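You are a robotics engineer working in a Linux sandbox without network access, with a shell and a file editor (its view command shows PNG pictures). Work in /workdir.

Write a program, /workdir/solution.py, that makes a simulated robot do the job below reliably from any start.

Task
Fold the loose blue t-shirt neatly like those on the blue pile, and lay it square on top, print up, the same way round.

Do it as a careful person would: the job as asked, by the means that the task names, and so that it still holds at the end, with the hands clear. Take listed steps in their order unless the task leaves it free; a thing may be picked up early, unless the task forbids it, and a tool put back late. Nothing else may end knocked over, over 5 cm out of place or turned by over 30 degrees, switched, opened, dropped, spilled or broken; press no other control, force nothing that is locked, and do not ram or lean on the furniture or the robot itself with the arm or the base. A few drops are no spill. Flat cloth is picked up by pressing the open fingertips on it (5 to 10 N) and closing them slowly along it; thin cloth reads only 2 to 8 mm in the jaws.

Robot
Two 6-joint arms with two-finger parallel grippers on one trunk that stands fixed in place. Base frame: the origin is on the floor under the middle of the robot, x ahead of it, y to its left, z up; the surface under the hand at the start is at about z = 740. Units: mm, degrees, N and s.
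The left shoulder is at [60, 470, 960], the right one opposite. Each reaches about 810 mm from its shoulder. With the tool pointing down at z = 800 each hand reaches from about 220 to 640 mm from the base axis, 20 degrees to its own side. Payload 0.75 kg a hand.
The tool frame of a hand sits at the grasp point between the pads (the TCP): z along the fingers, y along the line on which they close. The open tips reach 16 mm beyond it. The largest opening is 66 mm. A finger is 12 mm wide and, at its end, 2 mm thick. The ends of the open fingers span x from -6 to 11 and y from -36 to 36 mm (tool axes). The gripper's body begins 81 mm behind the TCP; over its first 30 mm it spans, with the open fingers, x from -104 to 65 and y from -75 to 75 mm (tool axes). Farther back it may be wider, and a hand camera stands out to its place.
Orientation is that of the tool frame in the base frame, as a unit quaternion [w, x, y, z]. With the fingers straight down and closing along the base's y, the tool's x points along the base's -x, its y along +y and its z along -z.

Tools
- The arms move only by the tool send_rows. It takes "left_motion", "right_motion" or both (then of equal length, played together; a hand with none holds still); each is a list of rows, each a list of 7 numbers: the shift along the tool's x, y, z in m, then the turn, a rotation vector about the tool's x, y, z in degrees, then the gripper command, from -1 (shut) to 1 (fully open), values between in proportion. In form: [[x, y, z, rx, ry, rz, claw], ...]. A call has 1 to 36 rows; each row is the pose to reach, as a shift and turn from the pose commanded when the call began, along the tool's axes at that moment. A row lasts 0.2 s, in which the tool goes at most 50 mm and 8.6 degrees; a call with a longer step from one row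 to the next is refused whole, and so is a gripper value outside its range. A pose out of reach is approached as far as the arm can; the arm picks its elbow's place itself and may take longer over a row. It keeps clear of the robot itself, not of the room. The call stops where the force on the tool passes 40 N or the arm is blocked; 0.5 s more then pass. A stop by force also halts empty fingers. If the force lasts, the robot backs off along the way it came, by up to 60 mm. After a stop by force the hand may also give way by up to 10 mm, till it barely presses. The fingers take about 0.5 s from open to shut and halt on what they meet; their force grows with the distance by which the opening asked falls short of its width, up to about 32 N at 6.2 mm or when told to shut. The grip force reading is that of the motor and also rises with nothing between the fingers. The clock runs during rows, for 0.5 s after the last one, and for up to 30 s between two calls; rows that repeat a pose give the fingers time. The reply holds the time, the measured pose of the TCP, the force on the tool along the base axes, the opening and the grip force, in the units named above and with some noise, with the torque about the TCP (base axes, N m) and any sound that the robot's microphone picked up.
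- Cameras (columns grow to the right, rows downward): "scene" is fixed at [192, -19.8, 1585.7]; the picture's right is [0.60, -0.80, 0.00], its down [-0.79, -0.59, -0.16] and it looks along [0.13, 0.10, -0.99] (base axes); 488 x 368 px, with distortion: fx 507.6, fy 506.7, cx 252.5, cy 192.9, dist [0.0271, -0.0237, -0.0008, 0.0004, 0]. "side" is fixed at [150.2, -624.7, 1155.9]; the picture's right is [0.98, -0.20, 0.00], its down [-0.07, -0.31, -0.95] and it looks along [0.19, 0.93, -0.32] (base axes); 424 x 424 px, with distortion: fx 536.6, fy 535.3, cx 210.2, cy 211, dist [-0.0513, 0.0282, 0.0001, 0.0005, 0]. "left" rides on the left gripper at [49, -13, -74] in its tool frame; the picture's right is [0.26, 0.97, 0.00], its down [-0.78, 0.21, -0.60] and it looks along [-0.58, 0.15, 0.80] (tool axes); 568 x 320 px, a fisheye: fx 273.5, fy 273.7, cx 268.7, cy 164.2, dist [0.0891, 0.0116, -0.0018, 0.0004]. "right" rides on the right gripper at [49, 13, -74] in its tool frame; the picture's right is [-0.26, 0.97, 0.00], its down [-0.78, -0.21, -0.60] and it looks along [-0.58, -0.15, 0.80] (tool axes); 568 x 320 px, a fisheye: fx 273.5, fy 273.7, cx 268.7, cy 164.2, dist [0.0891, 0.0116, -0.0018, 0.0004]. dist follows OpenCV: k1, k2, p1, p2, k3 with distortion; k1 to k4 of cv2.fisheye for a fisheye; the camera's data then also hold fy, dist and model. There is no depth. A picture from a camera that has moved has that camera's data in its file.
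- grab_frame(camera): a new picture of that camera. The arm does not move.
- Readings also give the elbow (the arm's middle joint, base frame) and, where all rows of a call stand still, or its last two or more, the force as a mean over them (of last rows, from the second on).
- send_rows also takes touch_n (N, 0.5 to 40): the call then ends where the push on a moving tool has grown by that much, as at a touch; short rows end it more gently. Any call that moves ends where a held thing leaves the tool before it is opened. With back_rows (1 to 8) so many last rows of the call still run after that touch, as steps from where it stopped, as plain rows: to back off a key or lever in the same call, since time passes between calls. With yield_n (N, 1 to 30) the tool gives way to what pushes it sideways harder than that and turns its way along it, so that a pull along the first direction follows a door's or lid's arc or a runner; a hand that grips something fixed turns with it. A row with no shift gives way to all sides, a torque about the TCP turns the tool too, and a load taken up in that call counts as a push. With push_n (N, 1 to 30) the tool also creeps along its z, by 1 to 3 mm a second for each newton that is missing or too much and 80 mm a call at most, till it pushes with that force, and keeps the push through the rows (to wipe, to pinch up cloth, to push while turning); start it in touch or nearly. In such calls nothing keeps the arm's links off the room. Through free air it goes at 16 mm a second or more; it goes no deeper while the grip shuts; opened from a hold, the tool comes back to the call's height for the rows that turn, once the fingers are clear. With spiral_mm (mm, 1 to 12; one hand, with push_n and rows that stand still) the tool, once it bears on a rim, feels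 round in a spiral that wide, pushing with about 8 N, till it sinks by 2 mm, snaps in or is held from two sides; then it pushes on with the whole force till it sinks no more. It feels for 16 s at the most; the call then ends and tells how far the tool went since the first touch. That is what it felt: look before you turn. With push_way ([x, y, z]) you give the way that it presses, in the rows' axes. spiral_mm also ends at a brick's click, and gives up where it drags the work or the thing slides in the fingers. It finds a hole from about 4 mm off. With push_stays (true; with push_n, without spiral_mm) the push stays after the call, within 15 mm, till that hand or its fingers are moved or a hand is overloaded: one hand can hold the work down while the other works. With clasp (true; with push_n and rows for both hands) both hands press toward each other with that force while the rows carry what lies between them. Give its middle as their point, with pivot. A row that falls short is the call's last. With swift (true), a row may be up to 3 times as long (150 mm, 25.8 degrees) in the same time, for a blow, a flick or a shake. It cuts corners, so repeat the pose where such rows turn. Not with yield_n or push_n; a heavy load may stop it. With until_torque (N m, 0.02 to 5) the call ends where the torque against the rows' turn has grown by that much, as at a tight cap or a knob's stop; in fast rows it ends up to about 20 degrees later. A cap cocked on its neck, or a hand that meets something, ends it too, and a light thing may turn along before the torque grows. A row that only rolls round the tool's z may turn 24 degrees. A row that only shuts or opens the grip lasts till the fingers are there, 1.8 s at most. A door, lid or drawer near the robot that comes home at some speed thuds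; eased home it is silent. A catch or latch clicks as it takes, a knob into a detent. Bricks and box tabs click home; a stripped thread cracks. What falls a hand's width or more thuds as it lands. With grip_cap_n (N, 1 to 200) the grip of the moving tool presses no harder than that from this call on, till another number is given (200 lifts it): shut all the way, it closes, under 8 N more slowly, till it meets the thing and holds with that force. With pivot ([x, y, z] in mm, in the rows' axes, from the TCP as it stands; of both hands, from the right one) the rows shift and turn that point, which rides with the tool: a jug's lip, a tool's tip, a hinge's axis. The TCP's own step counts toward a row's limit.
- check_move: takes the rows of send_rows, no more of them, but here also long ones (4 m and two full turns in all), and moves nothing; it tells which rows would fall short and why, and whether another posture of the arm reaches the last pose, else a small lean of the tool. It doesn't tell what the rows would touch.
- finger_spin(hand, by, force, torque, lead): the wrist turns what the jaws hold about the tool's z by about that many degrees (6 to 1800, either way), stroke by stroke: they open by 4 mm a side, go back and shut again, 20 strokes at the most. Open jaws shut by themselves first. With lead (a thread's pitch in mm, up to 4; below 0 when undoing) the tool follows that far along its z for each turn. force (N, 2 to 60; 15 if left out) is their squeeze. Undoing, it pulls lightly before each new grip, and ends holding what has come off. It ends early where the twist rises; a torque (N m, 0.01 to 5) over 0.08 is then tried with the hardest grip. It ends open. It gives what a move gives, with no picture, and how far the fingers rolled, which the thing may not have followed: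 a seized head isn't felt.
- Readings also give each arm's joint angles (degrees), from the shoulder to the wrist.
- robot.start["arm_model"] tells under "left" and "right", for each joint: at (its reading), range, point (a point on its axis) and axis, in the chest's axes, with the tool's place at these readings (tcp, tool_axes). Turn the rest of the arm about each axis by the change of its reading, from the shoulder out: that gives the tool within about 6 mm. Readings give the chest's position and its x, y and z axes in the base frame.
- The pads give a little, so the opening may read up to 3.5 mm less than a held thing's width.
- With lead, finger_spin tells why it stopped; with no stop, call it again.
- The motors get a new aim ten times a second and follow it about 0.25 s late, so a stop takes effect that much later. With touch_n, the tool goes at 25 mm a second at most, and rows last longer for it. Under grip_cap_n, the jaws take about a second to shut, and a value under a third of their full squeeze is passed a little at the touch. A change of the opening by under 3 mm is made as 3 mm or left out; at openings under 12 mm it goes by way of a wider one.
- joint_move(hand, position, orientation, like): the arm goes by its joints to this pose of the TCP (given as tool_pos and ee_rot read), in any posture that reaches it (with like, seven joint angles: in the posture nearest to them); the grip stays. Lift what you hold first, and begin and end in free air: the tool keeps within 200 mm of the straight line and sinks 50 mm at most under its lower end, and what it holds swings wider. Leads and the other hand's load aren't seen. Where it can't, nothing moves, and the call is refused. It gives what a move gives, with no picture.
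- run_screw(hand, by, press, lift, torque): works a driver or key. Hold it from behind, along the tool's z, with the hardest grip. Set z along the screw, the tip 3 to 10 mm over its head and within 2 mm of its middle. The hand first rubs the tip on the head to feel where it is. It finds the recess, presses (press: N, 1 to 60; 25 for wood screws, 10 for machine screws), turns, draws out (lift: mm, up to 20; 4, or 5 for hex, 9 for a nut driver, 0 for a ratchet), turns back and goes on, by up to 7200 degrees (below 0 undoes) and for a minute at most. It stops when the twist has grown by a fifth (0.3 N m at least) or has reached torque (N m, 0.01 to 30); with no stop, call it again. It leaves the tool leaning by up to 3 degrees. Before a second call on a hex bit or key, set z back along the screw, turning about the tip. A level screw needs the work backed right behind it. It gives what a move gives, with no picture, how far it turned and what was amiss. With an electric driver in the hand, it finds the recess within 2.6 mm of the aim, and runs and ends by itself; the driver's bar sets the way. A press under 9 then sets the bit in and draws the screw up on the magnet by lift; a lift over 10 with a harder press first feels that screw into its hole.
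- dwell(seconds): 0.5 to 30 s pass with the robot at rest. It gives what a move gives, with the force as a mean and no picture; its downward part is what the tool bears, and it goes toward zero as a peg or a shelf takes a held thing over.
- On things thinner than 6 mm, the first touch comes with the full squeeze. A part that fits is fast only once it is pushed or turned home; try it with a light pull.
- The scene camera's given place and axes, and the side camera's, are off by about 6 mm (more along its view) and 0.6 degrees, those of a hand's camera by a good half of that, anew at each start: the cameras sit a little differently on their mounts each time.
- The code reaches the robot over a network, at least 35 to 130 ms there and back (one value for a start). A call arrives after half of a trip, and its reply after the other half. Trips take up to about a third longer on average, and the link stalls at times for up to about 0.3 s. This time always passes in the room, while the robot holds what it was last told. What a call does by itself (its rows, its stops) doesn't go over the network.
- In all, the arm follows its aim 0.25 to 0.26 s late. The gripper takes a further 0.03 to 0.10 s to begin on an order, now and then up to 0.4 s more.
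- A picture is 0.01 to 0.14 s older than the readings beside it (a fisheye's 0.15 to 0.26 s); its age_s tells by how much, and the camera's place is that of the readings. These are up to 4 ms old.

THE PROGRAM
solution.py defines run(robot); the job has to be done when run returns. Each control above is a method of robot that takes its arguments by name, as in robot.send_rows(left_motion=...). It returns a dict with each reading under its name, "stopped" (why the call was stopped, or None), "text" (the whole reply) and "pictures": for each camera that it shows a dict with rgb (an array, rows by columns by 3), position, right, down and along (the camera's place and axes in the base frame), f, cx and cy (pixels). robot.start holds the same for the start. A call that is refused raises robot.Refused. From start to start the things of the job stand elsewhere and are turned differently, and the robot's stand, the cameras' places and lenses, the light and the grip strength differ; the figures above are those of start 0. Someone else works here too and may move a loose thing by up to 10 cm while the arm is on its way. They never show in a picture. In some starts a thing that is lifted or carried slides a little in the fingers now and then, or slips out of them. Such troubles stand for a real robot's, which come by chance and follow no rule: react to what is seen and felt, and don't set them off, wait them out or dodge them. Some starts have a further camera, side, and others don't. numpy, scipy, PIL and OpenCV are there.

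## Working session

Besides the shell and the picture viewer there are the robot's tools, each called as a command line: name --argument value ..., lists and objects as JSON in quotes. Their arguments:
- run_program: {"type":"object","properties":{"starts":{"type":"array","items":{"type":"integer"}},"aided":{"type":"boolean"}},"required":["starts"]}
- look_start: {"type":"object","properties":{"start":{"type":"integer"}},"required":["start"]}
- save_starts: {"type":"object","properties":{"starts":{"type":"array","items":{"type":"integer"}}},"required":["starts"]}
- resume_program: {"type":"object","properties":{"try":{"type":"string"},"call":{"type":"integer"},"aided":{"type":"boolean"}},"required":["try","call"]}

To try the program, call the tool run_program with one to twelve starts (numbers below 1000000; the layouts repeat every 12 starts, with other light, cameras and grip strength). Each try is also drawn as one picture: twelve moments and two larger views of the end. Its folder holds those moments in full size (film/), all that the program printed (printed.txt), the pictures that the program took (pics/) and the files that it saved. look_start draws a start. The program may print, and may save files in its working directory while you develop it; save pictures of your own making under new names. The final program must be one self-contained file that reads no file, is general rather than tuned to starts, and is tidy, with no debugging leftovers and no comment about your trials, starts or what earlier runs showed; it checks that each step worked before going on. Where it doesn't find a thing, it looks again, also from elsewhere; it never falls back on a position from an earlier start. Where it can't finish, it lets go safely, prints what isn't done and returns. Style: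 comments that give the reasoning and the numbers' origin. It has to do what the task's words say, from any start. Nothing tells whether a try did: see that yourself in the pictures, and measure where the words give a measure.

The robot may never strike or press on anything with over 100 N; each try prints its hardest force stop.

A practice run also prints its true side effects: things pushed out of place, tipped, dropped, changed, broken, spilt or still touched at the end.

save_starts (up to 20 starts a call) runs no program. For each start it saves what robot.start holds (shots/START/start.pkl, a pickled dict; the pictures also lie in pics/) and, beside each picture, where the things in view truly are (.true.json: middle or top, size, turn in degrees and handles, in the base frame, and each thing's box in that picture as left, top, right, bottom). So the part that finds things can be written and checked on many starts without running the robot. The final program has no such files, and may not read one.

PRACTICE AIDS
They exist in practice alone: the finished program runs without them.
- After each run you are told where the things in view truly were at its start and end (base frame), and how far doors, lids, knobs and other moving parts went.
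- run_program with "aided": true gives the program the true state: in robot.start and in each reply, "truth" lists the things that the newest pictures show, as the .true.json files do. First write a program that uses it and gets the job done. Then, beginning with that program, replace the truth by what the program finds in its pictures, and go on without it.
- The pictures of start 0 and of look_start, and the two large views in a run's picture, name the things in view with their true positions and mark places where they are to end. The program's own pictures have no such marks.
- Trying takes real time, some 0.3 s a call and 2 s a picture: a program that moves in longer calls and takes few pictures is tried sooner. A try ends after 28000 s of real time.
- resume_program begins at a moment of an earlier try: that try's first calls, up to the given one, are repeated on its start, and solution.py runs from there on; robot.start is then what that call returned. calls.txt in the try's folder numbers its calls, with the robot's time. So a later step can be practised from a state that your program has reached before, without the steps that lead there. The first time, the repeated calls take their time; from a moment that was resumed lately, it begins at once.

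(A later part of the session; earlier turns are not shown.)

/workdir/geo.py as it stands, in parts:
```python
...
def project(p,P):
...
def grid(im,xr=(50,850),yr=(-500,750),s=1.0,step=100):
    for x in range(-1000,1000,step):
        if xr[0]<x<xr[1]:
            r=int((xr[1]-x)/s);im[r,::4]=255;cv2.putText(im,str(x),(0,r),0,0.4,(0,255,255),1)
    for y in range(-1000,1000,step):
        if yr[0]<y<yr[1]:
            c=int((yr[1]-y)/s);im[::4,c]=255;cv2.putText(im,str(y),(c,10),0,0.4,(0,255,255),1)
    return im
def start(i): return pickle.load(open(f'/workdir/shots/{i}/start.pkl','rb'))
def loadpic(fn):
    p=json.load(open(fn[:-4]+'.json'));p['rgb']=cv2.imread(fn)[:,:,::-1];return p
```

View /workdir/m.png

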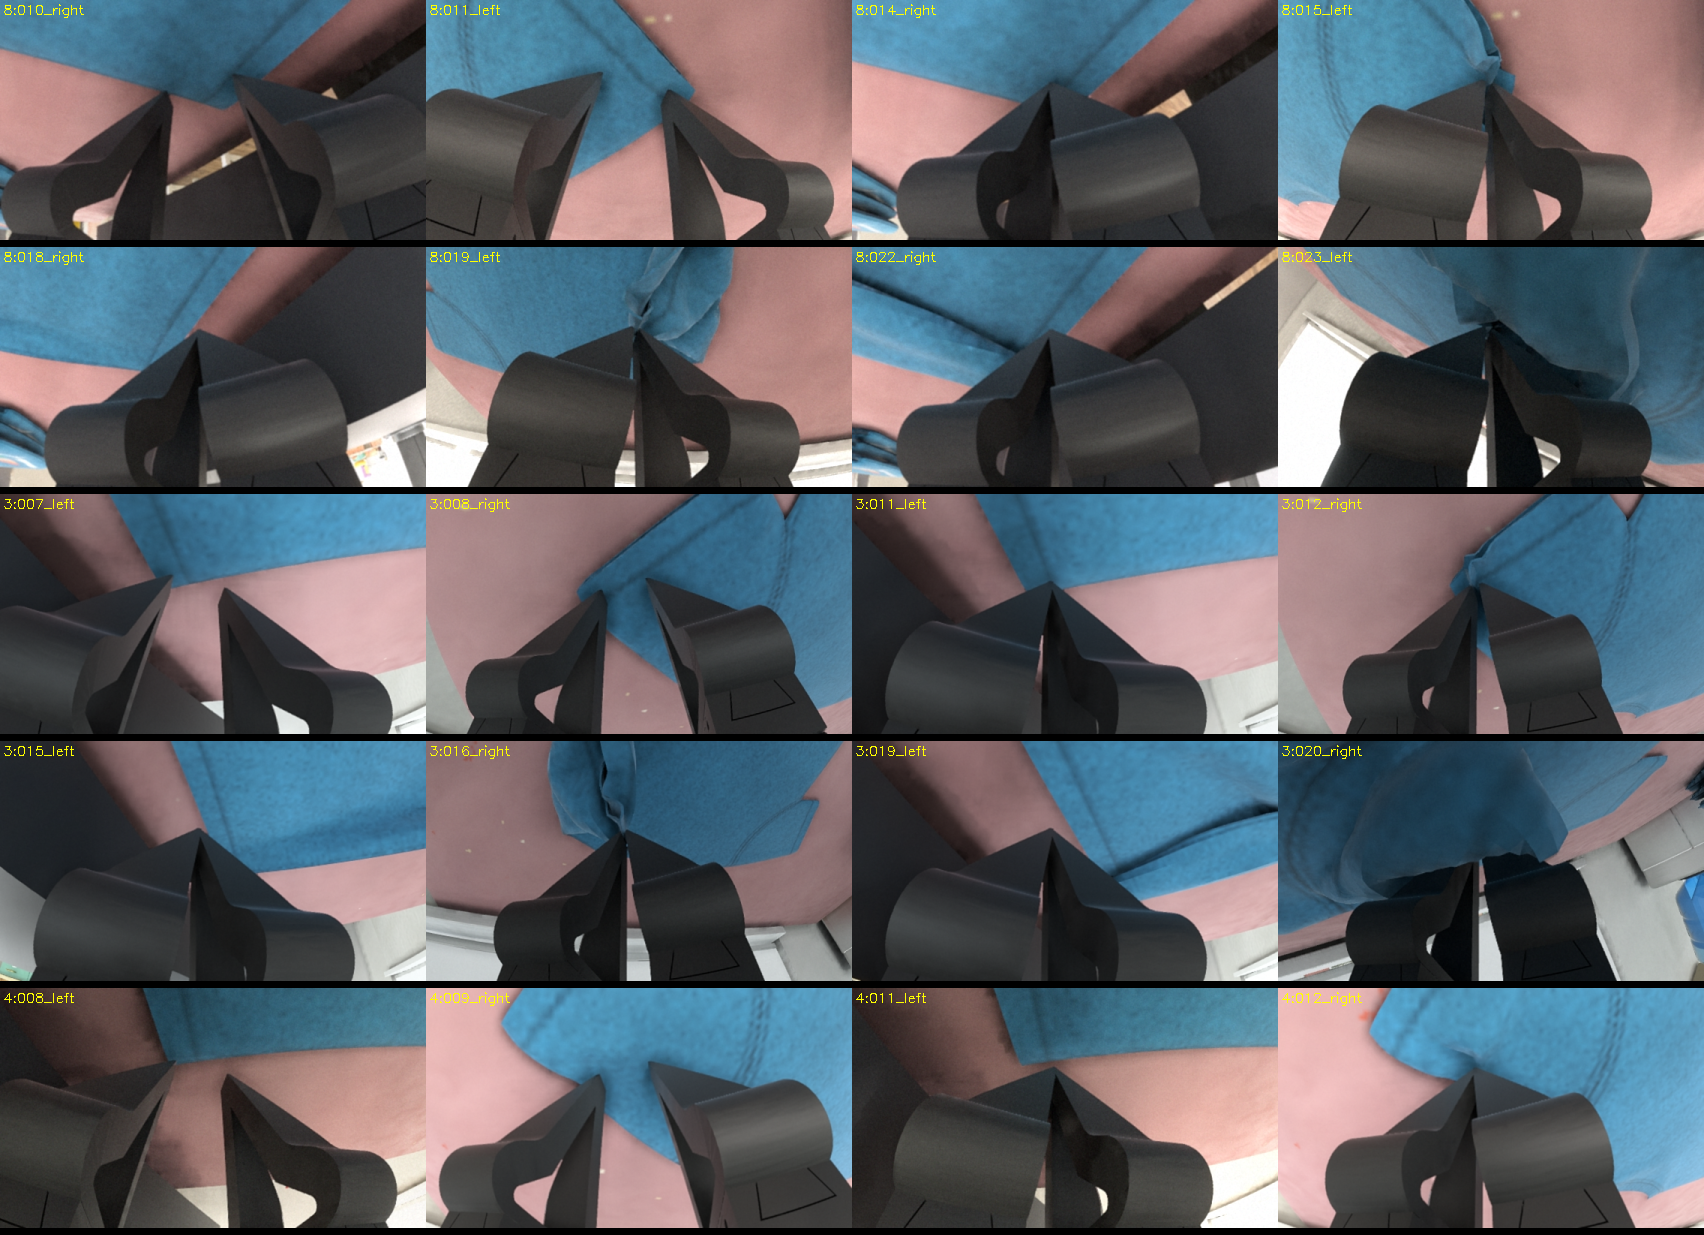

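```bash
cd /workdir; cat > an4.py <<'E'
from geo import *
import glob
# average shirt template in shirt coordinates from scene pictures
acc=[]
for i in range(20):
    s=start(i);p=s['pictures']['scene'];t=[x for x in json.load(open(f'shots/{i}/pics/000_scene.true.json'))['things'] if x['name']=='blue t-shirt'][0]
    im=p['rgb'].astype(float);bl=(im[...,2]-im[...,0])/(im[...,2]+im[...,0]+10)
    print(i,'scene',np.percentile(bl[bl>0.15],[2,10,50,90]).round(2),np.percentile(bl[bl<0.15],[5,50,95,99]).round(2),end=' ')
    im=s['pictures']['left']['rgb'].astype(float);bl=(im[...,2]-im[...,0])/(im[...,2]+im[...,0]+10)
    print('left',np.percentile(bl[bl>0.15],[2,10,50,90]).round(2),np.percentile(bl[bl<0.15],[5,50,95,99]).round(2))
    c=np.array(t['own_corners']);hem=(c[0]+c[1])/2;u=np.array(t['neck'])-hem;u[2]=0;u/=np.linalg.norm(u);v=np.array([-u[1],u[0],0])
    if i<3:print([(round((q-hem)@u,1),round((q-hem)@v,1)) for q in list(c)+[np.array(t['neck'])]])
p=loadpic('runs/008_start4/pics/025_scene.png')
hem=np.array([220,51.5,743]);u=np.array([434,-20.5,0]);u=u/np.linalg.norm(u);v=np.array([-u[1],u[0],0])
L,A=np.meshgrid(np.arange(280,-280,-.5),np.arange(470,-20,-.5));U,V=project(p,hem+A[...,None]*u+L[...,None]*v)
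im=cv2.remap(np.ascontiguousarray(p['rgb'][:,:,::-1]),U.astype('f4'),V.astype('f4'),cv2.INTER_CUBIC)
cv2.imwrite('m.png',grid(im,(-20,470),(-280,280),.5,50))
E
python3 an4.py
```

```text
0 scene [0.23 0.36 0.38 0.39] [-0.15 -0.02  0.    0.06] left [0.22 0.34 0.38 0.41] [-0.17 -0.09  0.    0.07]
[(np.float64(-0.3), np.float64(-166.5)), (np.float64(0.3), np.float64(166.5)), (np.float64(346.5), np.float64(252.2)), (np.float64(345.8), np.float64(-252.1)), (np.float64(434.5), np.float64(0.0))]
1 scene [0.21 0.33 0.36 0.38] [-0.17 -0.05 -0.02  0.05] left [0.22 0.33 0.36 0.38] [-0.18 -0.08 -0.02  0.04]
[(np.float64(-0.2), np.float64(-166.8)), (np.float64(0.2), np.float64(166.8)), (np.float64(346.8), np.float64(252.3)), (np.float64(346.4), np.float64(-252.6)), (np.float64(434.7), np.float64(0.0))]
2 scene [0.22 0.35 0.37 0.39] [-0.16 -0.04 -0.01  0.03] left [0.23 0.34 0.38 0.4 ] [-0.16 -0.05  0.    0.03]
[(np.float64(-0.2), np.float64(-166.7)), (np.float64(0.2), np.float64(166.7)), (np.float64(346.9), np.float64(252.4)), (np.float64(346.2), np.float64(-252.8)), (np.float64(434.4), np.float64(-0.0))]
3 scene [0.24 0.37 0.4  0.41] [-0.12  0.    0.03  0.05] left [0.24 0.36 0.41 0.43] [-0.12 -0.01  0.03  0.07]
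4 scene [0.24 0.35 0.38 0.41] [-0.14 -0.04  0.01  0.03] left [0.22 0.32 0.36 0.39] [-0.18 -0.08 -0.01  0.04]
5 scene [0.25 0.4  0.43 0.44] [-0.08  0.03  0.07  0.09] left [0.22 0.32 0.36 0.37] [-0.18 -0.08 -0.03  0.02]
6 scene [0.22 0.36 0.39 0.4 ] [-0.16 -0.08  0.02  0.05] left [0.15 0.17 0.47 0.51] [-0.05 -0.01  0.13  0.15]
7 scene [0.23 0.38 0.4  0.42] [-0.13  0.    0.03  0.07] left [0.23 0.39 0.42 0.45] [-0.11  0.    0.06  0.09]
8 scene [0.22 0.35 0.38 0.4 ] [-0.15 -0.04 -0.01  0.06] left [0.2  0.31 0.36 0.4 ] [-0.17 -0.11  0.    0.06]
9 scene [0.22 0.36 0.4  0.42] [-0.12  0.    0.04  0.07] left [0.22 0.37 0.41 0.42] [-0.13 -0.01  0.03  0.06]
10 scene [0.23 0.35 0.37 0.39] [-0.18 -0.14 -0.01  0.05] left [0.21 0.3  0.34 0.37] [-0.19 -0.09 -0.02  0.08]
11 scene [0.23 0.32 0.34 0.36] [-0.27 -0.08 -0.04 -0.01] left [0.21 0.28 0.33 0.35] [-0.19 -0.11 -0.02  0.06]
12 scene [0.22 0.38 0.41 0.43] [-0.12  0.01  0.04  0.07] left [0.22 0.37 0.4  0.44] [-0.13 -0.02  0.02  0.06]
13 scene [0.23 0.33 0.36 0.38] [-0.18 -0.06 -0.02  0.01] left [0.23 0.33 0.38 0.4 ] [-0.16 -0.07  0.    0.04]
14 scene [0.21 0.36 0.39 0.41] [-0.14 -0.01  0.03  0.06] left [0.23 0.39 0.42 0.44] [-0.12 -0.05  0.04  0.06]
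15 scene [0.31 0.34 0.36 0.37] [-0.18 -0.06 -0.03  0.  ] left [0.22 0.32 0.36 0.38] [-0.19 -0.09 -0.02  0.03]
16 scene [0.25 0.36 0.38 0.39] [-0.2  -0.02  0.01  0.03] left [0.22 0.36 0.4  0.42] [-0.12 -0.01  0.03  0.07]
17 scene [0.25 0.42 0.44 0.46] [-0.14 -0.03  0.08  0.09] left [0.22 0.38 0.42 0.44] [-0.1   0.01  0.05  0.08]
18 scene [0.23 0.35 0.37 0.38] [-0.16 -0.03 -0.    0.02] left [0.2  0.29 0.33 0.35] [-0.2  -0.11 -0.04  0.02]
19 scene [0.25 0.38 0.4  0.42] [-0.24  0.    0.03  0.04] left [0.22 0.35 0.38 0.4 ] [-0.15 -0.04  0.    0.06]
```

View /workdir/m.png

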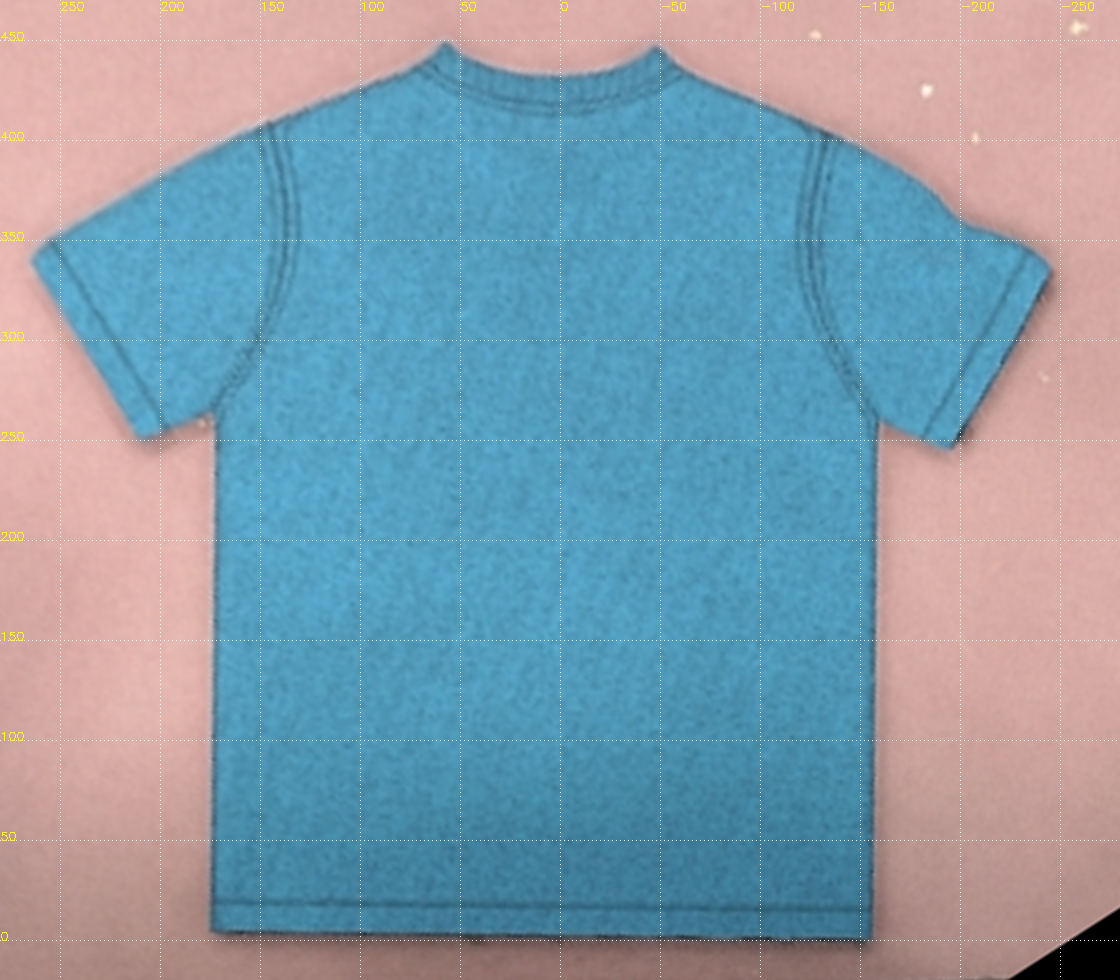

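```bash
cd /workdir && ls -la . dev runs && cat dev/lib1.py && cat dev/e6.py && cat mk.py tv.py mm.py geo.py
```

```text
.:
total 1092
drwxr-xr-x  7 agent agent    4096 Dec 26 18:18 .
drwxr-xr-x 22 root  root     4096 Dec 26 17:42 ..
-rw-r--r--  1 agent agent     575 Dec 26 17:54 an2.py
-rw-r--r--  1 agent agent     857 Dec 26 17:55 an3.py
-rw-r--r--  1 agent agent    1350 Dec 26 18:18 an4.py
drwxr-xr-x  2 agent agent    4096 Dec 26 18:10 dev
-rw-r--r--  1 agent agent    1553 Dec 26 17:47 geo.py
-rw-r--r--  1 agent agent 1041372 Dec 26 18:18 m.png
-rw-r--r--  1 agent agent     416 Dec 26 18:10 mk.py
-rw-r--r--  1 agent agent     998 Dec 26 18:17 mm.py
-rw-r--r--  1 agent agent     930 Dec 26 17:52 mont.py
-rw-r--r--  1 agent agent     934 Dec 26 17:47 ov.py
drwxr-xr-x  2 agent agent    4096 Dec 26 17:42 pics
drwxr-xr-x 19 agent agent    4096 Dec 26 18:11 runs
drwxr-xr-x 22 agent agent    4096 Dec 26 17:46 shots
-rw-r--r--  1 agent agent    7624 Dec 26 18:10 solution.py
drwxr-xr-x  3 agent agent    4096 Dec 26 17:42 start0
-rw-r--r--  1 agent agent     714 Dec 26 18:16 tv.py

dev:
total 48
drwxr-xr-x 2 agent agent 4096 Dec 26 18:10 .
drwxr-xr-x 7 agent agent 4096 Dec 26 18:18 ..
-rw-r--r-- 1 agent agent 1619 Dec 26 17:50 e1.py
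-rw-r--r-- 1 agent agent 1085 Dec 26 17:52 e2.py
-rw-r--r-- 1 agent agent 1680 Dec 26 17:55 e3.py
-rw-r--r-- 1 agent agent 1300 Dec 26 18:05 e4.py
-rw-r--r-- 1 agent agent 1074 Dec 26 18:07 e5.py
-rw-r--r-- 1 agent agent 1495 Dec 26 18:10 e6.py
-rw-r--r-- 1 agent agent 1207 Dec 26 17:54 kin.py
-rw-r--r-- 1 agent agent 2311 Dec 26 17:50 lib0.py
-rw-r--r-- 1 agent agent 5457 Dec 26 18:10 lib1.py

runs:
total 76
drwxr-xr-x 19 agent agent 4096 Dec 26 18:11 .
drwxr-xr-x  7 agent agent 4096 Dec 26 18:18 ..
drwxr-xr-x  3 agent agent 4096 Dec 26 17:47 002_start6
drwxr-xr-x  4 agent agent 4096 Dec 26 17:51 003_start7
drwxr-xr-x  4 agent agent 4096 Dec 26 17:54 004_start20
drwxr-xr-x  4 agent agent 4096 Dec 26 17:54 004_start3
drwxr-xr-x  4 agent agent 4096 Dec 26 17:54 004_start7
drwxr-xr-x  4 agent agent 4096 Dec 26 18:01 005_start3
drwxr-xr-x  4 agent agent 4096 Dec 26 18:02 005_start7
drwxr-xr-x  4 agent agent 4096 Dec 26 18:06 006_start7
drwxr-xr-x  4 agent agent 4096 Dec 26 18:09 007_start2
drwxr-xr-x  4 agent agent 4096 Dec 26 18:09 007_start6
drwxr-xr-x  4 agent agent 4096 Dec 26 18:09 007_start7
drwxr-xr-x  4 agent agent 4096 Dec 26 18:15 008_start11
drwxr-xr-x  4 agent agent 4096 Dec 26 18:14 008_start19
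drwxr-xr-x  4 agent agent 4096 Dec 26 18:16 008_start3
drwxr-xr-x  4 agent agent 4096 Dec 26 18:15 008_start4
drwxr-xr-x  4 agent agent 4096 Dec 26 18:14 008_start7
drwxr-xr-x  4 agent agent 4096 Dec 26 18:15 008_start8
import numpy as np, cv2
from scipy.spatial.transform import Rotation as Rot
H=('left','right');SG={'left':1,'right':-1}
SH={h:np.array([60,470.*SG[h],960]) for h in H}
def ori(az,tilt,roll=0):
    return Rot.from_euler('ZYZ',[az,180-tilt,roll],degrees=True)
def quat(q): return Rot.from_quat([q[1],q[2],q[3],q[0]])
def grip(w): return -1.0 if w<=0 else min(1.,w/33-1)
def azim(h,p): return np.degrees(np.arctan2(p[1]-SH[h][1],p[0]-SH[h][0]))
def stretch(h,p,R): return np.linalg.norm(p-R.apply([0,0,200])-SH[h])
HULL=np.array([(x,y,-81) for x in(-37,25) for y in(-73,73)]+[(61,y,z) for y in(-25,25) for z in (-62,-86)]+[(x,y,-55) for x in(-25,25) for y in(-37,37)]+[(0,y,16) for y in(-20,20)],float)
def wallgap(p,R):
    P=p+R.apply(HULL);return np.maximum(P[:,0]-175,P[:,2]-830).min()
def lean(h,p,R,reach=590):
    "tilt R about the axis across the arm until the wrist is in reach"
    a=np.radians(azim(h,p));ax=np.array([np.sin(a),-np.cos(a),0])
    for t in np.arange(0,70,0.5):
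        Q=Rot.from_rotvec(ax*np.radians(t))*R
        if stretch(h,p,Q)<=reach:break
    return Q
def pinch_ori(h,p,az_pref,wall=4,reach=590):
    best=None
    for az in np.arange(az_pref-70,az_pref+71,5):
        for t in np.arange(0,48,2):
            R=ori(az,t);q=np.r_[p[:2],746]
            if stretch(h,q,R)<=reach and wallgap(q,R)>=wall:
                c=abs(az-az_pref)*0.5+t
                if best is None or c<best[0]:best=(c,az,t)
                break
    return best
class Bot:
    def __init__(s,robot):
        s.r=robot; s.last=robot.start
        s.p={h:np.array(s.last[h+'_tool_pos'],float) for h in H}
        s.R={h:quat(s.last[h+'_ee_rot']) for h in H}
        s.g={h:1.0 if s.last[h+'_gripper_width']>64 else (-1.0 if s.last[h+'_grasp_force']>4 else grip(s.last[h+'_gripper_width'])) for h in H}
    def pos(s,h): return np.array(s.last[h+'_tool_pos'],float)
    def w(s,h): return s.last[h+'_gripper_width']
    def fz(s,h): return s.last[h+'_contact_force'][2]
    def show(s,tag,hs=H):
        l=s.last
        print(tag,'t',l['time_s'],l['stopped'] or '',*[f"| {h[0]} {s.p[h].round(0)} e{(s.pos(h)-s.p[h]).round(0)} F{np.round(l[h+'_contact_force'])} w{l[h+'_gripper_width']} {l[h+'_grasp_force']}" for h in hs])
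    def play(s,paths,**kw):
        n=max(len(v) for v in paths.values())
        paths={h:list(v)+[v[-1]]*(n-len(v)) for h,v in paths.items()}
        # split long steps
        out={h:[] for h in paths};prev={h:(s.p[h],s.R[h],s.g[h]) for h in paths}
        for i in range(n):
            k=int(max(np.ceil(max(1e-3,np.linalg.norm(v[i][0]-prev[h][0])/48,np.degrees((v[i][1]*prev[h][1].inv()).magnitude())/8.4)) for h,v in paths.items()))
            for h,v in paths.items():
                p0,R0,g0=prev[h];p,R,g=v[i];w=(R*R0.inv()).as_rotvec()
                out[h]+=[(p0+(p-p0)*u,Rot.from_rotvec(w*u)*R0,g) for u in np.arange(1,k+1)/k];prev[h]=v[i]
        paths=out;n=len(next(iter(out.values())))
        for i in range(0,n,36):
            a={}
            for h,v in paths.items():
                Ri=s.R[h].inv()
                a[h+'_motion']=[[*map(float,Ri.apply(p-s.p[h])/1000),*map(float,(Ri*R).as_rotvec(degrees=True)),float(g)] for p,R,g in v[i:i+36]]
            s.last=s.r.send_rows(**a,**kw)
            for h,v in paths.items(): s.p[h],s.R[h],s.g[h]=v[i:i+36][-1]
            short=[l for l in s.last['text'].split('\n') if 'out of reach' in l]
            if s.last['stopped'] or short:
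                print('STOP',s.last['stopped'],short)
                for h in paths: s.p[h]=s.pos(h);s.R[h]=quat(s.last[h+'_ee_rot'])
                break
        return s.last
    def go(s,step=45,n=None,hold=0,kw={},**t):
        T={}
        for h,v in t.items():
            p,R,g=(list(v)+[None,None])[:3]
            T[h]=(s.p[h] if p is None else np.array(p,float),s.R[h] if R is None else R,s.g[h] if g is None else g)
        n=n or int(max(1,*[np.ceil(max(np.linalg.norm(p-s.p[h])/step,np.degrees((R*s.R[h].inv()).magnitude())/8)) for h,(p,R,g) in T.items()]))
        P={}
        for h,(p,R,g) in T.items():
            w=(R*s.R[h].inv()).as_rotvec()
            P[h]=[(s.p[h]+(p-s.p[h])*u,Rot.from_rotvec(w*u)*s.R[h],g) for u in np.arange(1,n+1)/n]
            P[h]+=[P[h][-1]]*hold
        return s.play(P,**kw)
    def snap(s,*c):
        return [s.r.grab_frame(camera=k) for k in c]
TIP=np.array([2.,0,16])
def tcp(tip,R): return np.asarray(tip,float)-R.apply(TIP)
def pinch(b,T,opening=24,force=13,top=744,snap=False):
    "T: hand -> (xy, R)"
    b.go(**{h:(tcp(np.r_[p[:2],top+75],R),R,grip(opening)) for h,(p,R) in T.items()})
    b.go(step=25,**{h:(tcp(np.r_[p[:2],top+4],R),) for h,(p,R) in T.items()});b.show('near',T)
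    for k in range(6):
        d={}
        for h,(p,R) in T.items():
            e=force-b.fz(h)
            if e>2:
                d[h]=(b.p[h]-[0,0,np.clip(e*0.9,3,7)],)
        if not d:break
        b.go(n=1,**d);b.show('down',T)
    if snap:b.snap(*T)
    b.play({h:[(b.p[h],b.R[h],grip(w)) for w in list(np.arange(opening-5,12,-5))+[0]] for h in T});b.show('shut',T)
    if snap:b.snap(*T)
def park(b):
    b.go(left=([300,560,1010],ori(-50,0)),right=([300,-520,1010],ori(50,0)))
def frame(t):
    c=np.array(t['own_corners']);hem=(c[0]+c[1])/2;u=np.array(t['neck'])-hem;u[2]=0;u/=np.linalg.norm(u);v=np.array([-u[1],u[0],0])
    return lambda a,l,z=0:np.array([*(hem+u*a+v*l)[:2],z])
def shirt(rep): return [x for x in rep['truth'] if x['name']=='blue t-shirt'][0]
def side(b,W,s,Sg,opening,hk,snap):
    # s=-1: right side
    hS,hH=('right','left') if s<0 else ('left','right')
    lf=88
    for aH in range(18,90,3):
        o=pinch_ori(hH,W(aH,s*152),s*90)
        if o and o[2]<=40:break
    oS=pinch_ori(hS,W(Sg[0],s*Sg[1]),-s*30)
    print('H',aH,o,'S',oS)
    G={hH:(aH,152,o),hS:(*Sg,oS)}
    pinch(b,{h:(W(a,s*l),ori(*o[1:])) for h,(a,l,o) in G.items()},opening,snap=snap)
    P={}
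    for h,(a,l,o) in G.items():
        d=l-lf;P[h]=[]
        for th in np.linspace(0,np.pi,17)[1:]:
            u=th/np.pi
            z=744+hk*d*np.sin(th)+14*u+(12*np.cos(th) if th<np.pi/2 else 0)
            tip=W(a,s*(lf+d*np.cos(th)),z)
            R=lean(h,tip+[0,0,12],ori(*o[1:]));p=tcp(tip,R)
            while wallgap(p,R)<3:p=p+[1,0,0]
            P[h].append((p,R,-1.))
    b.play({h:v[:8] for h,v in P.items()});b.show('mid')
    if snap:b.snap('scene',*G)
    b.play({h:v[8:] for h,v in P.items()});b.show('end')
    if snap:b.snap('scene',*G)
    b.play({h:[(b.p[h],b.R[h],grip(24))]+[(b.p[h]+[0,0,z],b.R[h],grip(24)) for z in (20,50,90)] for h in G})
    park(b);b.snap('scene')
    print(shirt(b.last))
def run(robot):
    b=Bot(robot);W=frame(shirt(robot.start));k=which(robot)
    Sg,opening,hk={7:((372,158),24,0.8),3:((330,232),24,0.75),4:((350,195),24,0.8),8:((330,232),32,0.6),11:((372,158),18,0.6),19:((310,215),18,0.75)}[k]
    first=-1 if W(200,0)[1]>0 else 1
    side(b,W,first,Sg,opening,hk,True)
    side(b,W,-first,Sg,opening,hk,False)
import sys,pickle,glob,os
keys={tuple(pickle.load(open(f,'rb'))['left_tool_pos']):int(f.split('/')[1]) for f in glob.glob('shots/*/start.pkl')}
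src=''.join(open('dev/'+a+'.py').read()+'\n' for a in sys.argv[1:])
src+=f"KEYS={keys!r}\ndef which(robot):\n    p=np.array(robot.start['left_tool_pos']);return KEYS[min(KEYS,key=lambda k:np.linalg.norm(p-k))]\n"
open('solution.py','w').write(src);compile(src,'s','exec')
# usage: tv.py run_prefix which(last n scene pics) : rectified scene views
import sys,glob,os;from geo import *
n=int(sys.argv[2]);sc=float(sys.argv[3]) if len(sys.argv)>3 else 1.5;cols=int(sys.argv[4]) if len(sys.argv)>4 else 4
xr=(170,720);yr=(-330,330) if len(sys.argv)<=5 else eval(sys.argv[5])
ims=[]
for r in sorted(glob.glob(f'/workdir/runs/{sys.argv[1]}*')):
    for f in sorted(glob.glob(r+'/pics/*scene.png'))[-n:]:
        im=top(loadpic(f),745,xr,yr,sc);cv2.putText(im,os.path.basename(r)+' '+os.path.basename(f)[:3],(3,14),0,0.45,(0,255,255),1);ims.append(im)
while len(ims)%cols:ims.append(ims[0]*0)
cv2.imwrite('/workdir/m.png',np.vstack([np.hstack(ims[i:i+cols]) for i in range(0,len(ims),cols)]))
# usage: mm.py cols scale run:cams:lo:hi ...
import sys,glob,cv2,numpy as np,os
cols=int(sys.argv[1]);sc=float(sys.argv[2]);fs=[]
for a in sys.argv[3:]:
    r,cams,lo,hi=(a.split(':')+['0','9999'])[:4] if a.count(':')<3 else a.split(':')
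    for d in sorted(glob.glob(f'/workdir/runs/{r}')):
        fs+=[f for f in sorted(glob.glob(d+'/pics/*.png')) if os.path.basename(f)[:-4].split('_')[1] in cams.split(',') and int(lo)<=int(os.path.basename(f).split('_')[0])<=int(hi)]
w,h=int(568*sc),int(330*sc)
C=np.zeros((h*((len(fs)+cols-1)//cols),w*cols,3),np.uint8)
for k,f in enumerate(fs):
    im=cv2.imread(f);s=min(w/im.shape[1],h/im.shape[0]);im=cv2.resize(im,(int(im.shape[1]*s),int(im.shape[0]*s)),interpolation=cv2.INTER_AREA if s<1 else cv2.INTER_CUBIC)
    cv2.putText(im,f.split('/')[-3].split('start')[-1]+':'+os.path.basename(f)[:-4],(3,14),0,0.45,(0,255,255),1)
    C[k//cols*h:k//cols*h+im.shape[0],k%cols*w:k%cols*w+im.shape[1]]=im
cv2.imwrite('/workdir/m.png',C);print(len(fs),C.shape)
import numpy as np,cv2,pickle,json
def project(p,P):
    P=np.asarray(P,float);d=P-np.asarray(p['position'])
    x=d@np.asarray(p['right']);y=d@np.asarray(p['down']);z=d@np.asarray(p['along'])
    k=np.asarray(p.get('dist',[0]*5),float)
    if p.get('model')=='fisheye':
        r=np.hypot(x,y)+1e-9;t=np.arctan2(r,z);t2=t*t
        td=t*(1+t2*(k[0]+t2*(k[1]+t2*(k[2]+t2*k[3]))));a,b=x/r*td,y/r*td;ok=t<1.35
    else:
        ok=z>1;z=np.where(ok,z,1);x=x/z;y=y/z;r2=x*x+y*y;ok&=r2<1.2
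        s=1+r2*(k[0]+r2*(k[1]+r2*k[4]))
        a=x*s+2*k[2]*x*y+k[3]*(r2+2*x*x);b=y*s+k[2]*(r2+2*y*y)+2*k[3]*x*y
    return np.where(ok,p['cx']+p['f']*a,-1e4),np.where(ok,p['cy']+p.get('fy',p['f'])*b,-1e4)
def top(p,z=742,xr=(50,850),yr=(-500,750),s=1.0):
    xs=np.arange(xr[1],xr[0],-s);ys=np.arange(yr[1],yr[0],-s)
    Y,X=np.meshgrid(ys,xs);u,v=project(p,np.stack([X,Y,np.full_like(X,z)],-1))
    return cv2.remap(np.ascontiguousarray(p['rgb'][:,:,::-1]),u.astype('f4'),v.astype('f4'),cv2.INTER_CUBIC)
def grid(im,xr=(50,850),yr=(-500,750),s=1.0,step=100):
    for x in range(-1000,1000,step):
        if xr[0]<x<xr[1]:
            r=int((xr[1]-x)/s);im[r,::4]=255;cv2.putText(im,str(x),(0,r),0,0.4,(0,255,255),1)
    for y in range(-1000,1000,step):
        if yr[0]<y<yr[1]:
            c=int((yr[1]-y)/s);im[::4,c]=255;cv2.putText(im,str(y),(c,10),0,0.4,(0,255,255),1)
    return im
def start(i): return pickle.load(open(f'/workdir/shots/{i}/start.pkl','rb'))
def loadpic(fn):
    p=json.load(open(fn[:-4]+'.json'));p['rgb']=cv2.imread(fn)[:,:,::-1];return p
```

```bash
cd /workdir && python tv.py 008 1 1.2 3 && cat runs/008_start8/calls.txt | tail -15 && cat runs/008_start8/printed.txt | tail -20 && cat shots/0/pics/*scene.true.json 2>/dev/null | head -60; ls shots/0 shots/0/pics
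```

```text
24 22.5 s grab_frame
25 26.9 s send_rows
26 28.0 s send_rows
27 28.8 s send_rows
28 29.6 s send_rows
29 30.4 s send_rows
30 31.2 s send_rows
31 32.0 s send_rows
32 32.8 s send_rows
33 34.8 s send_rows
34 37.0 s send_rows
35 39.0 s send_rows
36 40.5 s send_rows
37 44.1 s send_rows
38 44.2 s grab_frame
H 48 (np.float64(36.0), np.int64(-90), np.int64(36)) S (np.float64(0.0), np.int64(30), np.int64(0))
STOP None ["left hand out of reach, approached as far as the arm can: row 3 (row 3: the arm would meet the robot's body; short by 24.0 mm and 0.0 degrees)"]
near t 28.0  | l [ 251. -188.  772.] e[0. 0. 0.] F[-2.  9.  4.] w31.9 0.1 | r [ 537. -264.  766.] e[0. 0. 0.] F[2. 0. 3.] w31.9 0.1
STOP None ["left hand out of reach, approached as far as the arm can: row 1 (row 1: the arm would meet the robot's body; short by 7.0 mm and 0.0 degrees)"]
down t 28.8  | l [ 251. -188.  772.] e[0. 0. 0.] F[-3.  8.  4.] w31.9 0.0 | r [ 536. -264.  757.] e[0. 0. 0.] F[-5. -2.  5.] w31.9 0.1
STOP None ["left hand out of reach, approached as far as the arm can: row 1 (row 1: the arm would meet the robot's body; short by 7.0 mm and 0.0 degrees)"]
down t 29.6  | l [ 251. -188.  772.] e[0. 0. 0.] F[-4.  8.  4.] w31.9 0.2 | r [ 536. -264.  756.] e[0. 0. 0.] F[-12.  -7.  15.] w31.9 0.1
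STOP None ["left hand out of reach, approached as far as the arm can: row 1 (row 1: the arm would meet the robot's body; short by 6.0 mm and 0.0 degrees)"]
down t 30.4  | l [ 251. -188.  772.] e[0. 0. 0.] F[-1.  3.  4.] w31.9 0.0 | r [ 536. -264.  756.] e[0. 0. 0.] F[-12.  -7.  16.] w31.9 0.0
STOP None ["left hand out of reach, approached as far as the arm can: row 1 (row 1: the arm would meet the robot's body; short by 6.0 mm and 0.0 degrees)"]
down t 31.2  | l [ 251. -188.  772.] e[0. 0. 0.] F[-1.  3.  4.] w31.9 0.2 | r [ 536. -264.  756.] e[0. 0. 0.] F[-12.  -5.  15.] w31.9 0.1
STOP None ["left hand out of reach, approached as far as the arm can: row 1 (row 1: the arm would meet the robot's body; short by 7.0 mm and 0.0 degrees)"]
down t 32.0  | l [ 251. -188.  772.] e[0. 0. 0.] F[-4. 10.  4.] w31.9 0.0 | r [ 536. -264.  756.] e[0. 0. 0.] F[-12.  -6.  15.] w31.9 0.0
STOP None ["left hand out of reach, approached as far as the arm can: row 1 (row 1: the arm would meet the robot's body; short by 7.0 mm and 0.0 degrees)"]
down t 32.8  | l [ 251. -188.  772.] e[0. 0. 0.] F[-3.  8.  3.] w31.9 0.1 | r [ 536. -264.  756.] e[0. 0. 0.] F[-12.  -5.  16.] w31.9 0.1
shut t 34.8  | l [ 251. -188.  772.] e[ 1.  0. -2.] F[-5. 13.  4.] w0.0 18.3 | r [ 536. -264.  756.] e[2. 6. 0.] F[ 2.  2. 13.] w2.2 22.3
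mid t 37.0  | l [ 249. -129.  804.] e[ -5.   2. -17.] F[  5. -14.  -6.] w0.0 18.1 | r [ 532. -121.  853.] e[-4.  0. -9.] F[-15. -11.  -0.] w2.2 21.3
STOP None ["left hand out of reach, approached as far as the arm can: row 7 (row 7: the arm would meet the robot's body; short by 5.0 mm and 0.0 degrees)"]
end t 39.0  | l [242. -70. 774.] e[0. 0. 0.] F[  5. -11.  -3.] w0.0 18.0 | r [520.  12. 778.] e[0. 0. 0.] F[-8. -9.  4.] w2.2 21.1
{'name': 'blue t-shirt', 'centre': [433.0, -36.0, 748.0], 'corners': [[210.0, -130.0, 749.0], [632.0, -108.0, 748.0], [628.0, 52.0, 747.0], [199.0, 35.0, 754.0]], 'top_z': 767.0, 'own_corners': [[218.0, -118.0, 746.0], [206.0, 21.0, 746.0], [517.0, -68.0, 757.0], [542.0, 34.0, 763.0]], 'lies_open': 0.49, 'neck': [632.0, -19.0, 742.0]}
{"time_s": 0.0, "things": [{"name": "blue t-shirt", "centre": [457.0, -1.0, 742.0], "corners": [[304.0, -242.0, 742.0], [657.0, -192.0, 743.0], [469.0, 276.0, 743.0], [180.0, 67.0, 742.0]], "top_z": 748.0, "own_corners": [[304.0, -242.0, 742.0], [180.0, 67.0, 742.0], [469.0, 276.0, 743.0], [657.0, -192.0, 743.0]], "lies_open": 1.0, "neck": [645.0, 75.0, 742.0], "box": [212, 19, 506, 304]}, {"name": "folded blue t-shirt", "centre": [363.0, 419.0, 792.0], "size": [189.0, 229.0, 21.0], "yaw": -88.0, "tilt": 0, "foot_top_z": [782.0, 802.0], "box": [35, 31, 151, 108]}, {"name": "folded blue t-shirt", "centre": [376.0, 420.0, 771.0], "size": [189.0, 229.0, 21.0], "yaw": -87.0, "tilt": 0, "foot_top_z": [758.0, 783.0], "box": [114, 63, 159, 110]}, {"name": "folded blue t-shirt", "centre": [369.0, 423.0, 750.0], "size": [189.0, 229.0, 21.0], "yaw": -90.0, "tilt": 0, "foot_top_z": [738.0, 762.0], "box": [47, 54, 170, 115]}]}shots/0:
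pics
start.pkl

shots/0/pics:
000_left.json
000_left.png
000_left.true.json
000_right.json
000_right.png
000_right.true.json
000_scene.json
000_scene.png
000_scene.true.json
000_side.json
000_side.png
000_side.true.json
```

View /workdir/m.png

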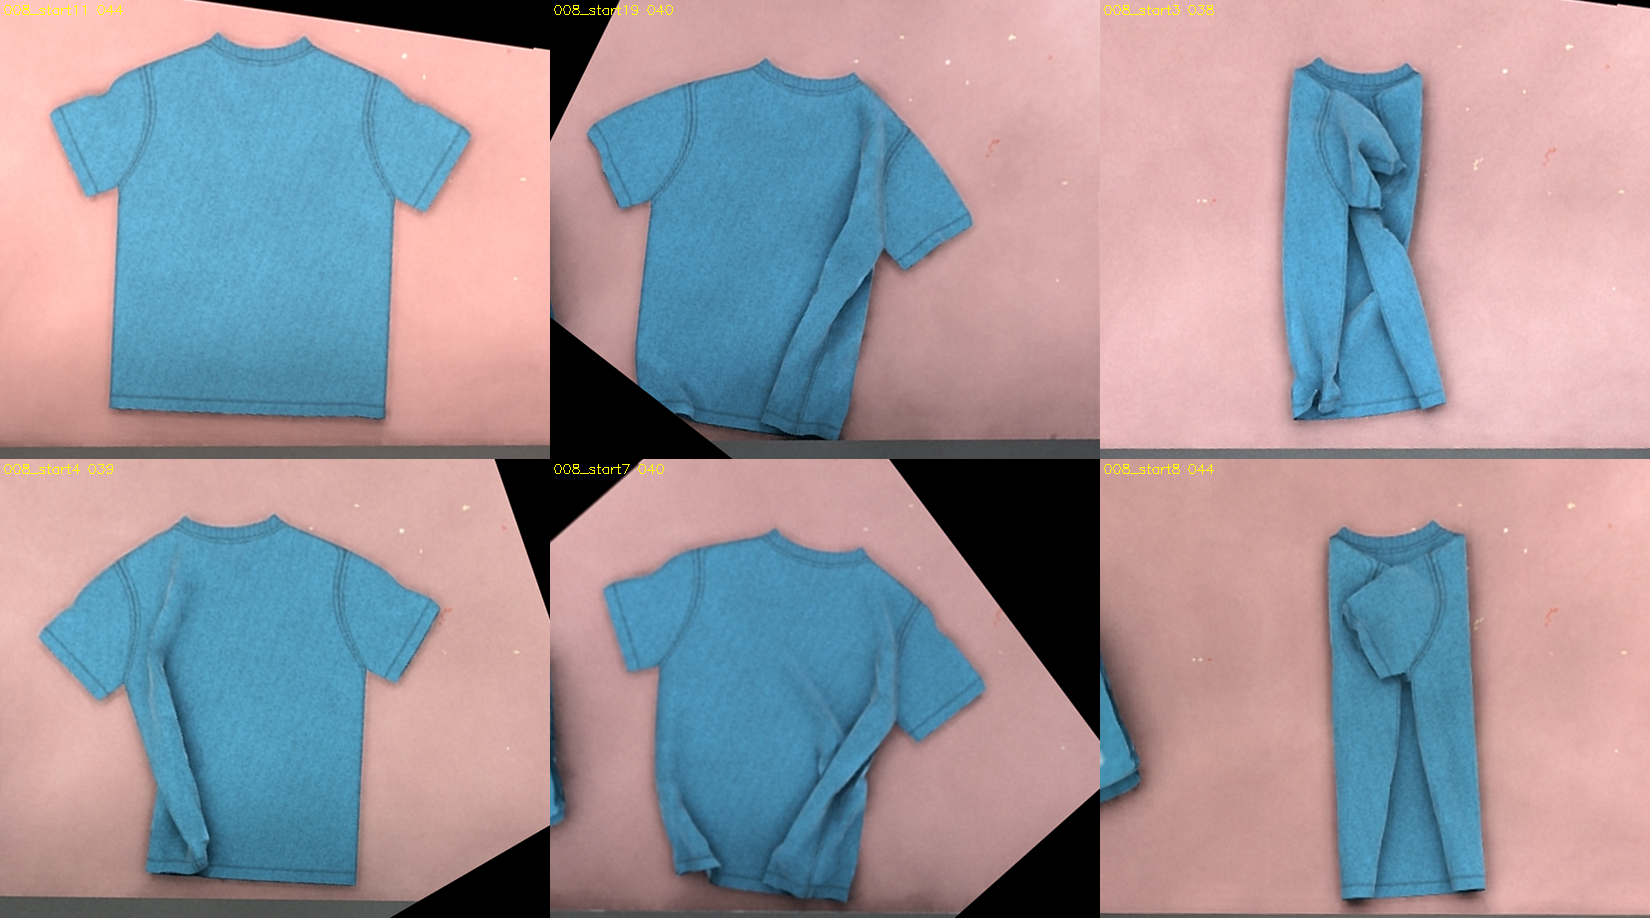

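View /workdir/start0/pics/000_scene.png

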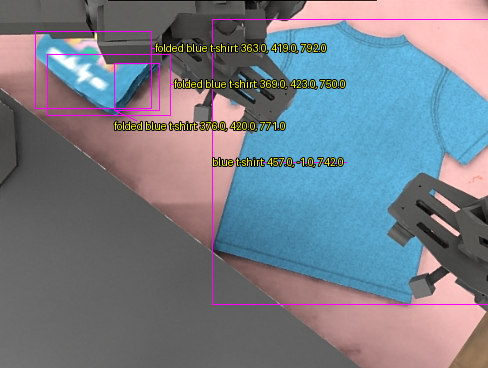

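```bash
cd /workdir && ls runs/004_start7/pics | head -50; ls runs/003_start7/pics | head -30; python mm.py 3 1 004_start7:left:0:99; tail -3 runs/008_start8/calls.txt; python -c "
from geo import *
s=start(8);print(s.keys());print(s['text'][:1500])"
```

```text
000_left.json
000_left.png
000_right.json
000_right.png
000_scene.json
000_scene.png
000_side.json
000_side.png
004_left.json
004_left.png
005_right.json
005_right.png
020_left.json
020_left.png
021_right.json
021_right.png
034_left.json
034_left.png
035_right.json
035_right.png
048_left.json
048_left.png
049_right.json
049_right.png
053_left.json
053_left.png
054_right.json
054_right.png
000_left.json
000_left.png
000_right.json
000_right.png
000_scene.json
000_scene.png
000_side.json
000_side.png
002_scene.json
002_scene.png
003_side.json
003_side.png
004_left.json
004_left.png
005_right.json
005_right.png
008_scene.json
008_scene.png
009_side.json
009_side.png
010_left.json
010_left.png
011_right.json
011_right.png
013_scene.json
013_scene.png
014_side.json
014_side.png
015_left.json
015_left.png
6 (660, 1704, 3)
36 40.5 s send_rows
37 44.1 s send_rows
38 44.2 s grab_frame
dict_keys(['stopped', 'text', 'time_s', 'left_tool_pos', 'left_ee_rot', 'left_contact_force', 'left_torque', 'left_gripper_width', 'left_grasp_force', 'left_joint angles', 'left_elbow', 'right_tool_pos', 'right_ee_rot', 'right_contact_force', 'right_torque', 'right_gripper_width', 'right_grasp_force', 'right_joint angles', 'right_elbow', 'chest position', 'chest axes', 'pictures', 'arm_model'])
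time_s: 0.0
left_tool_pos: [373.0, 186.6, 1009.3]
left_ee_rot: [-0.006, 0.002, 1.0, 0.004]
left_contact_force: [-1.2, 0.1, 0.0]
left_torque: [-0.02, -0.05, 0.01]
left_gripper_width: 66.0
left_grasp_force: 0.0
left_joint angles: [42.1, 13.2, 0.0, 82.4, 0.1, 85.3, 41.9]
left_elbow: [154.0, 385.0, 1238.2]
right_tool_pos: [272.8, -94.7, 1058.5]
right_ee_rot: [-0.003, -0.002, 1.0, -0.007]
right_contact_force: [-0.1, 0.1, 0.5]
right_torque: [0.03, 0.02, -0.01]
right_gripper_width: 66.0
right_grasp_force: 0.0
right_joint angles: [60.5, 15.1, 0.0, 70.3, 0.0, 95.5, 60.2]
right_elbow: [127.1, -351.9, 1234.0]
chest position: [0.0, 0.0, 959.8]
chest axes: [[1.0, -0.0004, 0.0], [0.0004, 1.0, 0.0], [0.0, 0.0, 1.0]]
```

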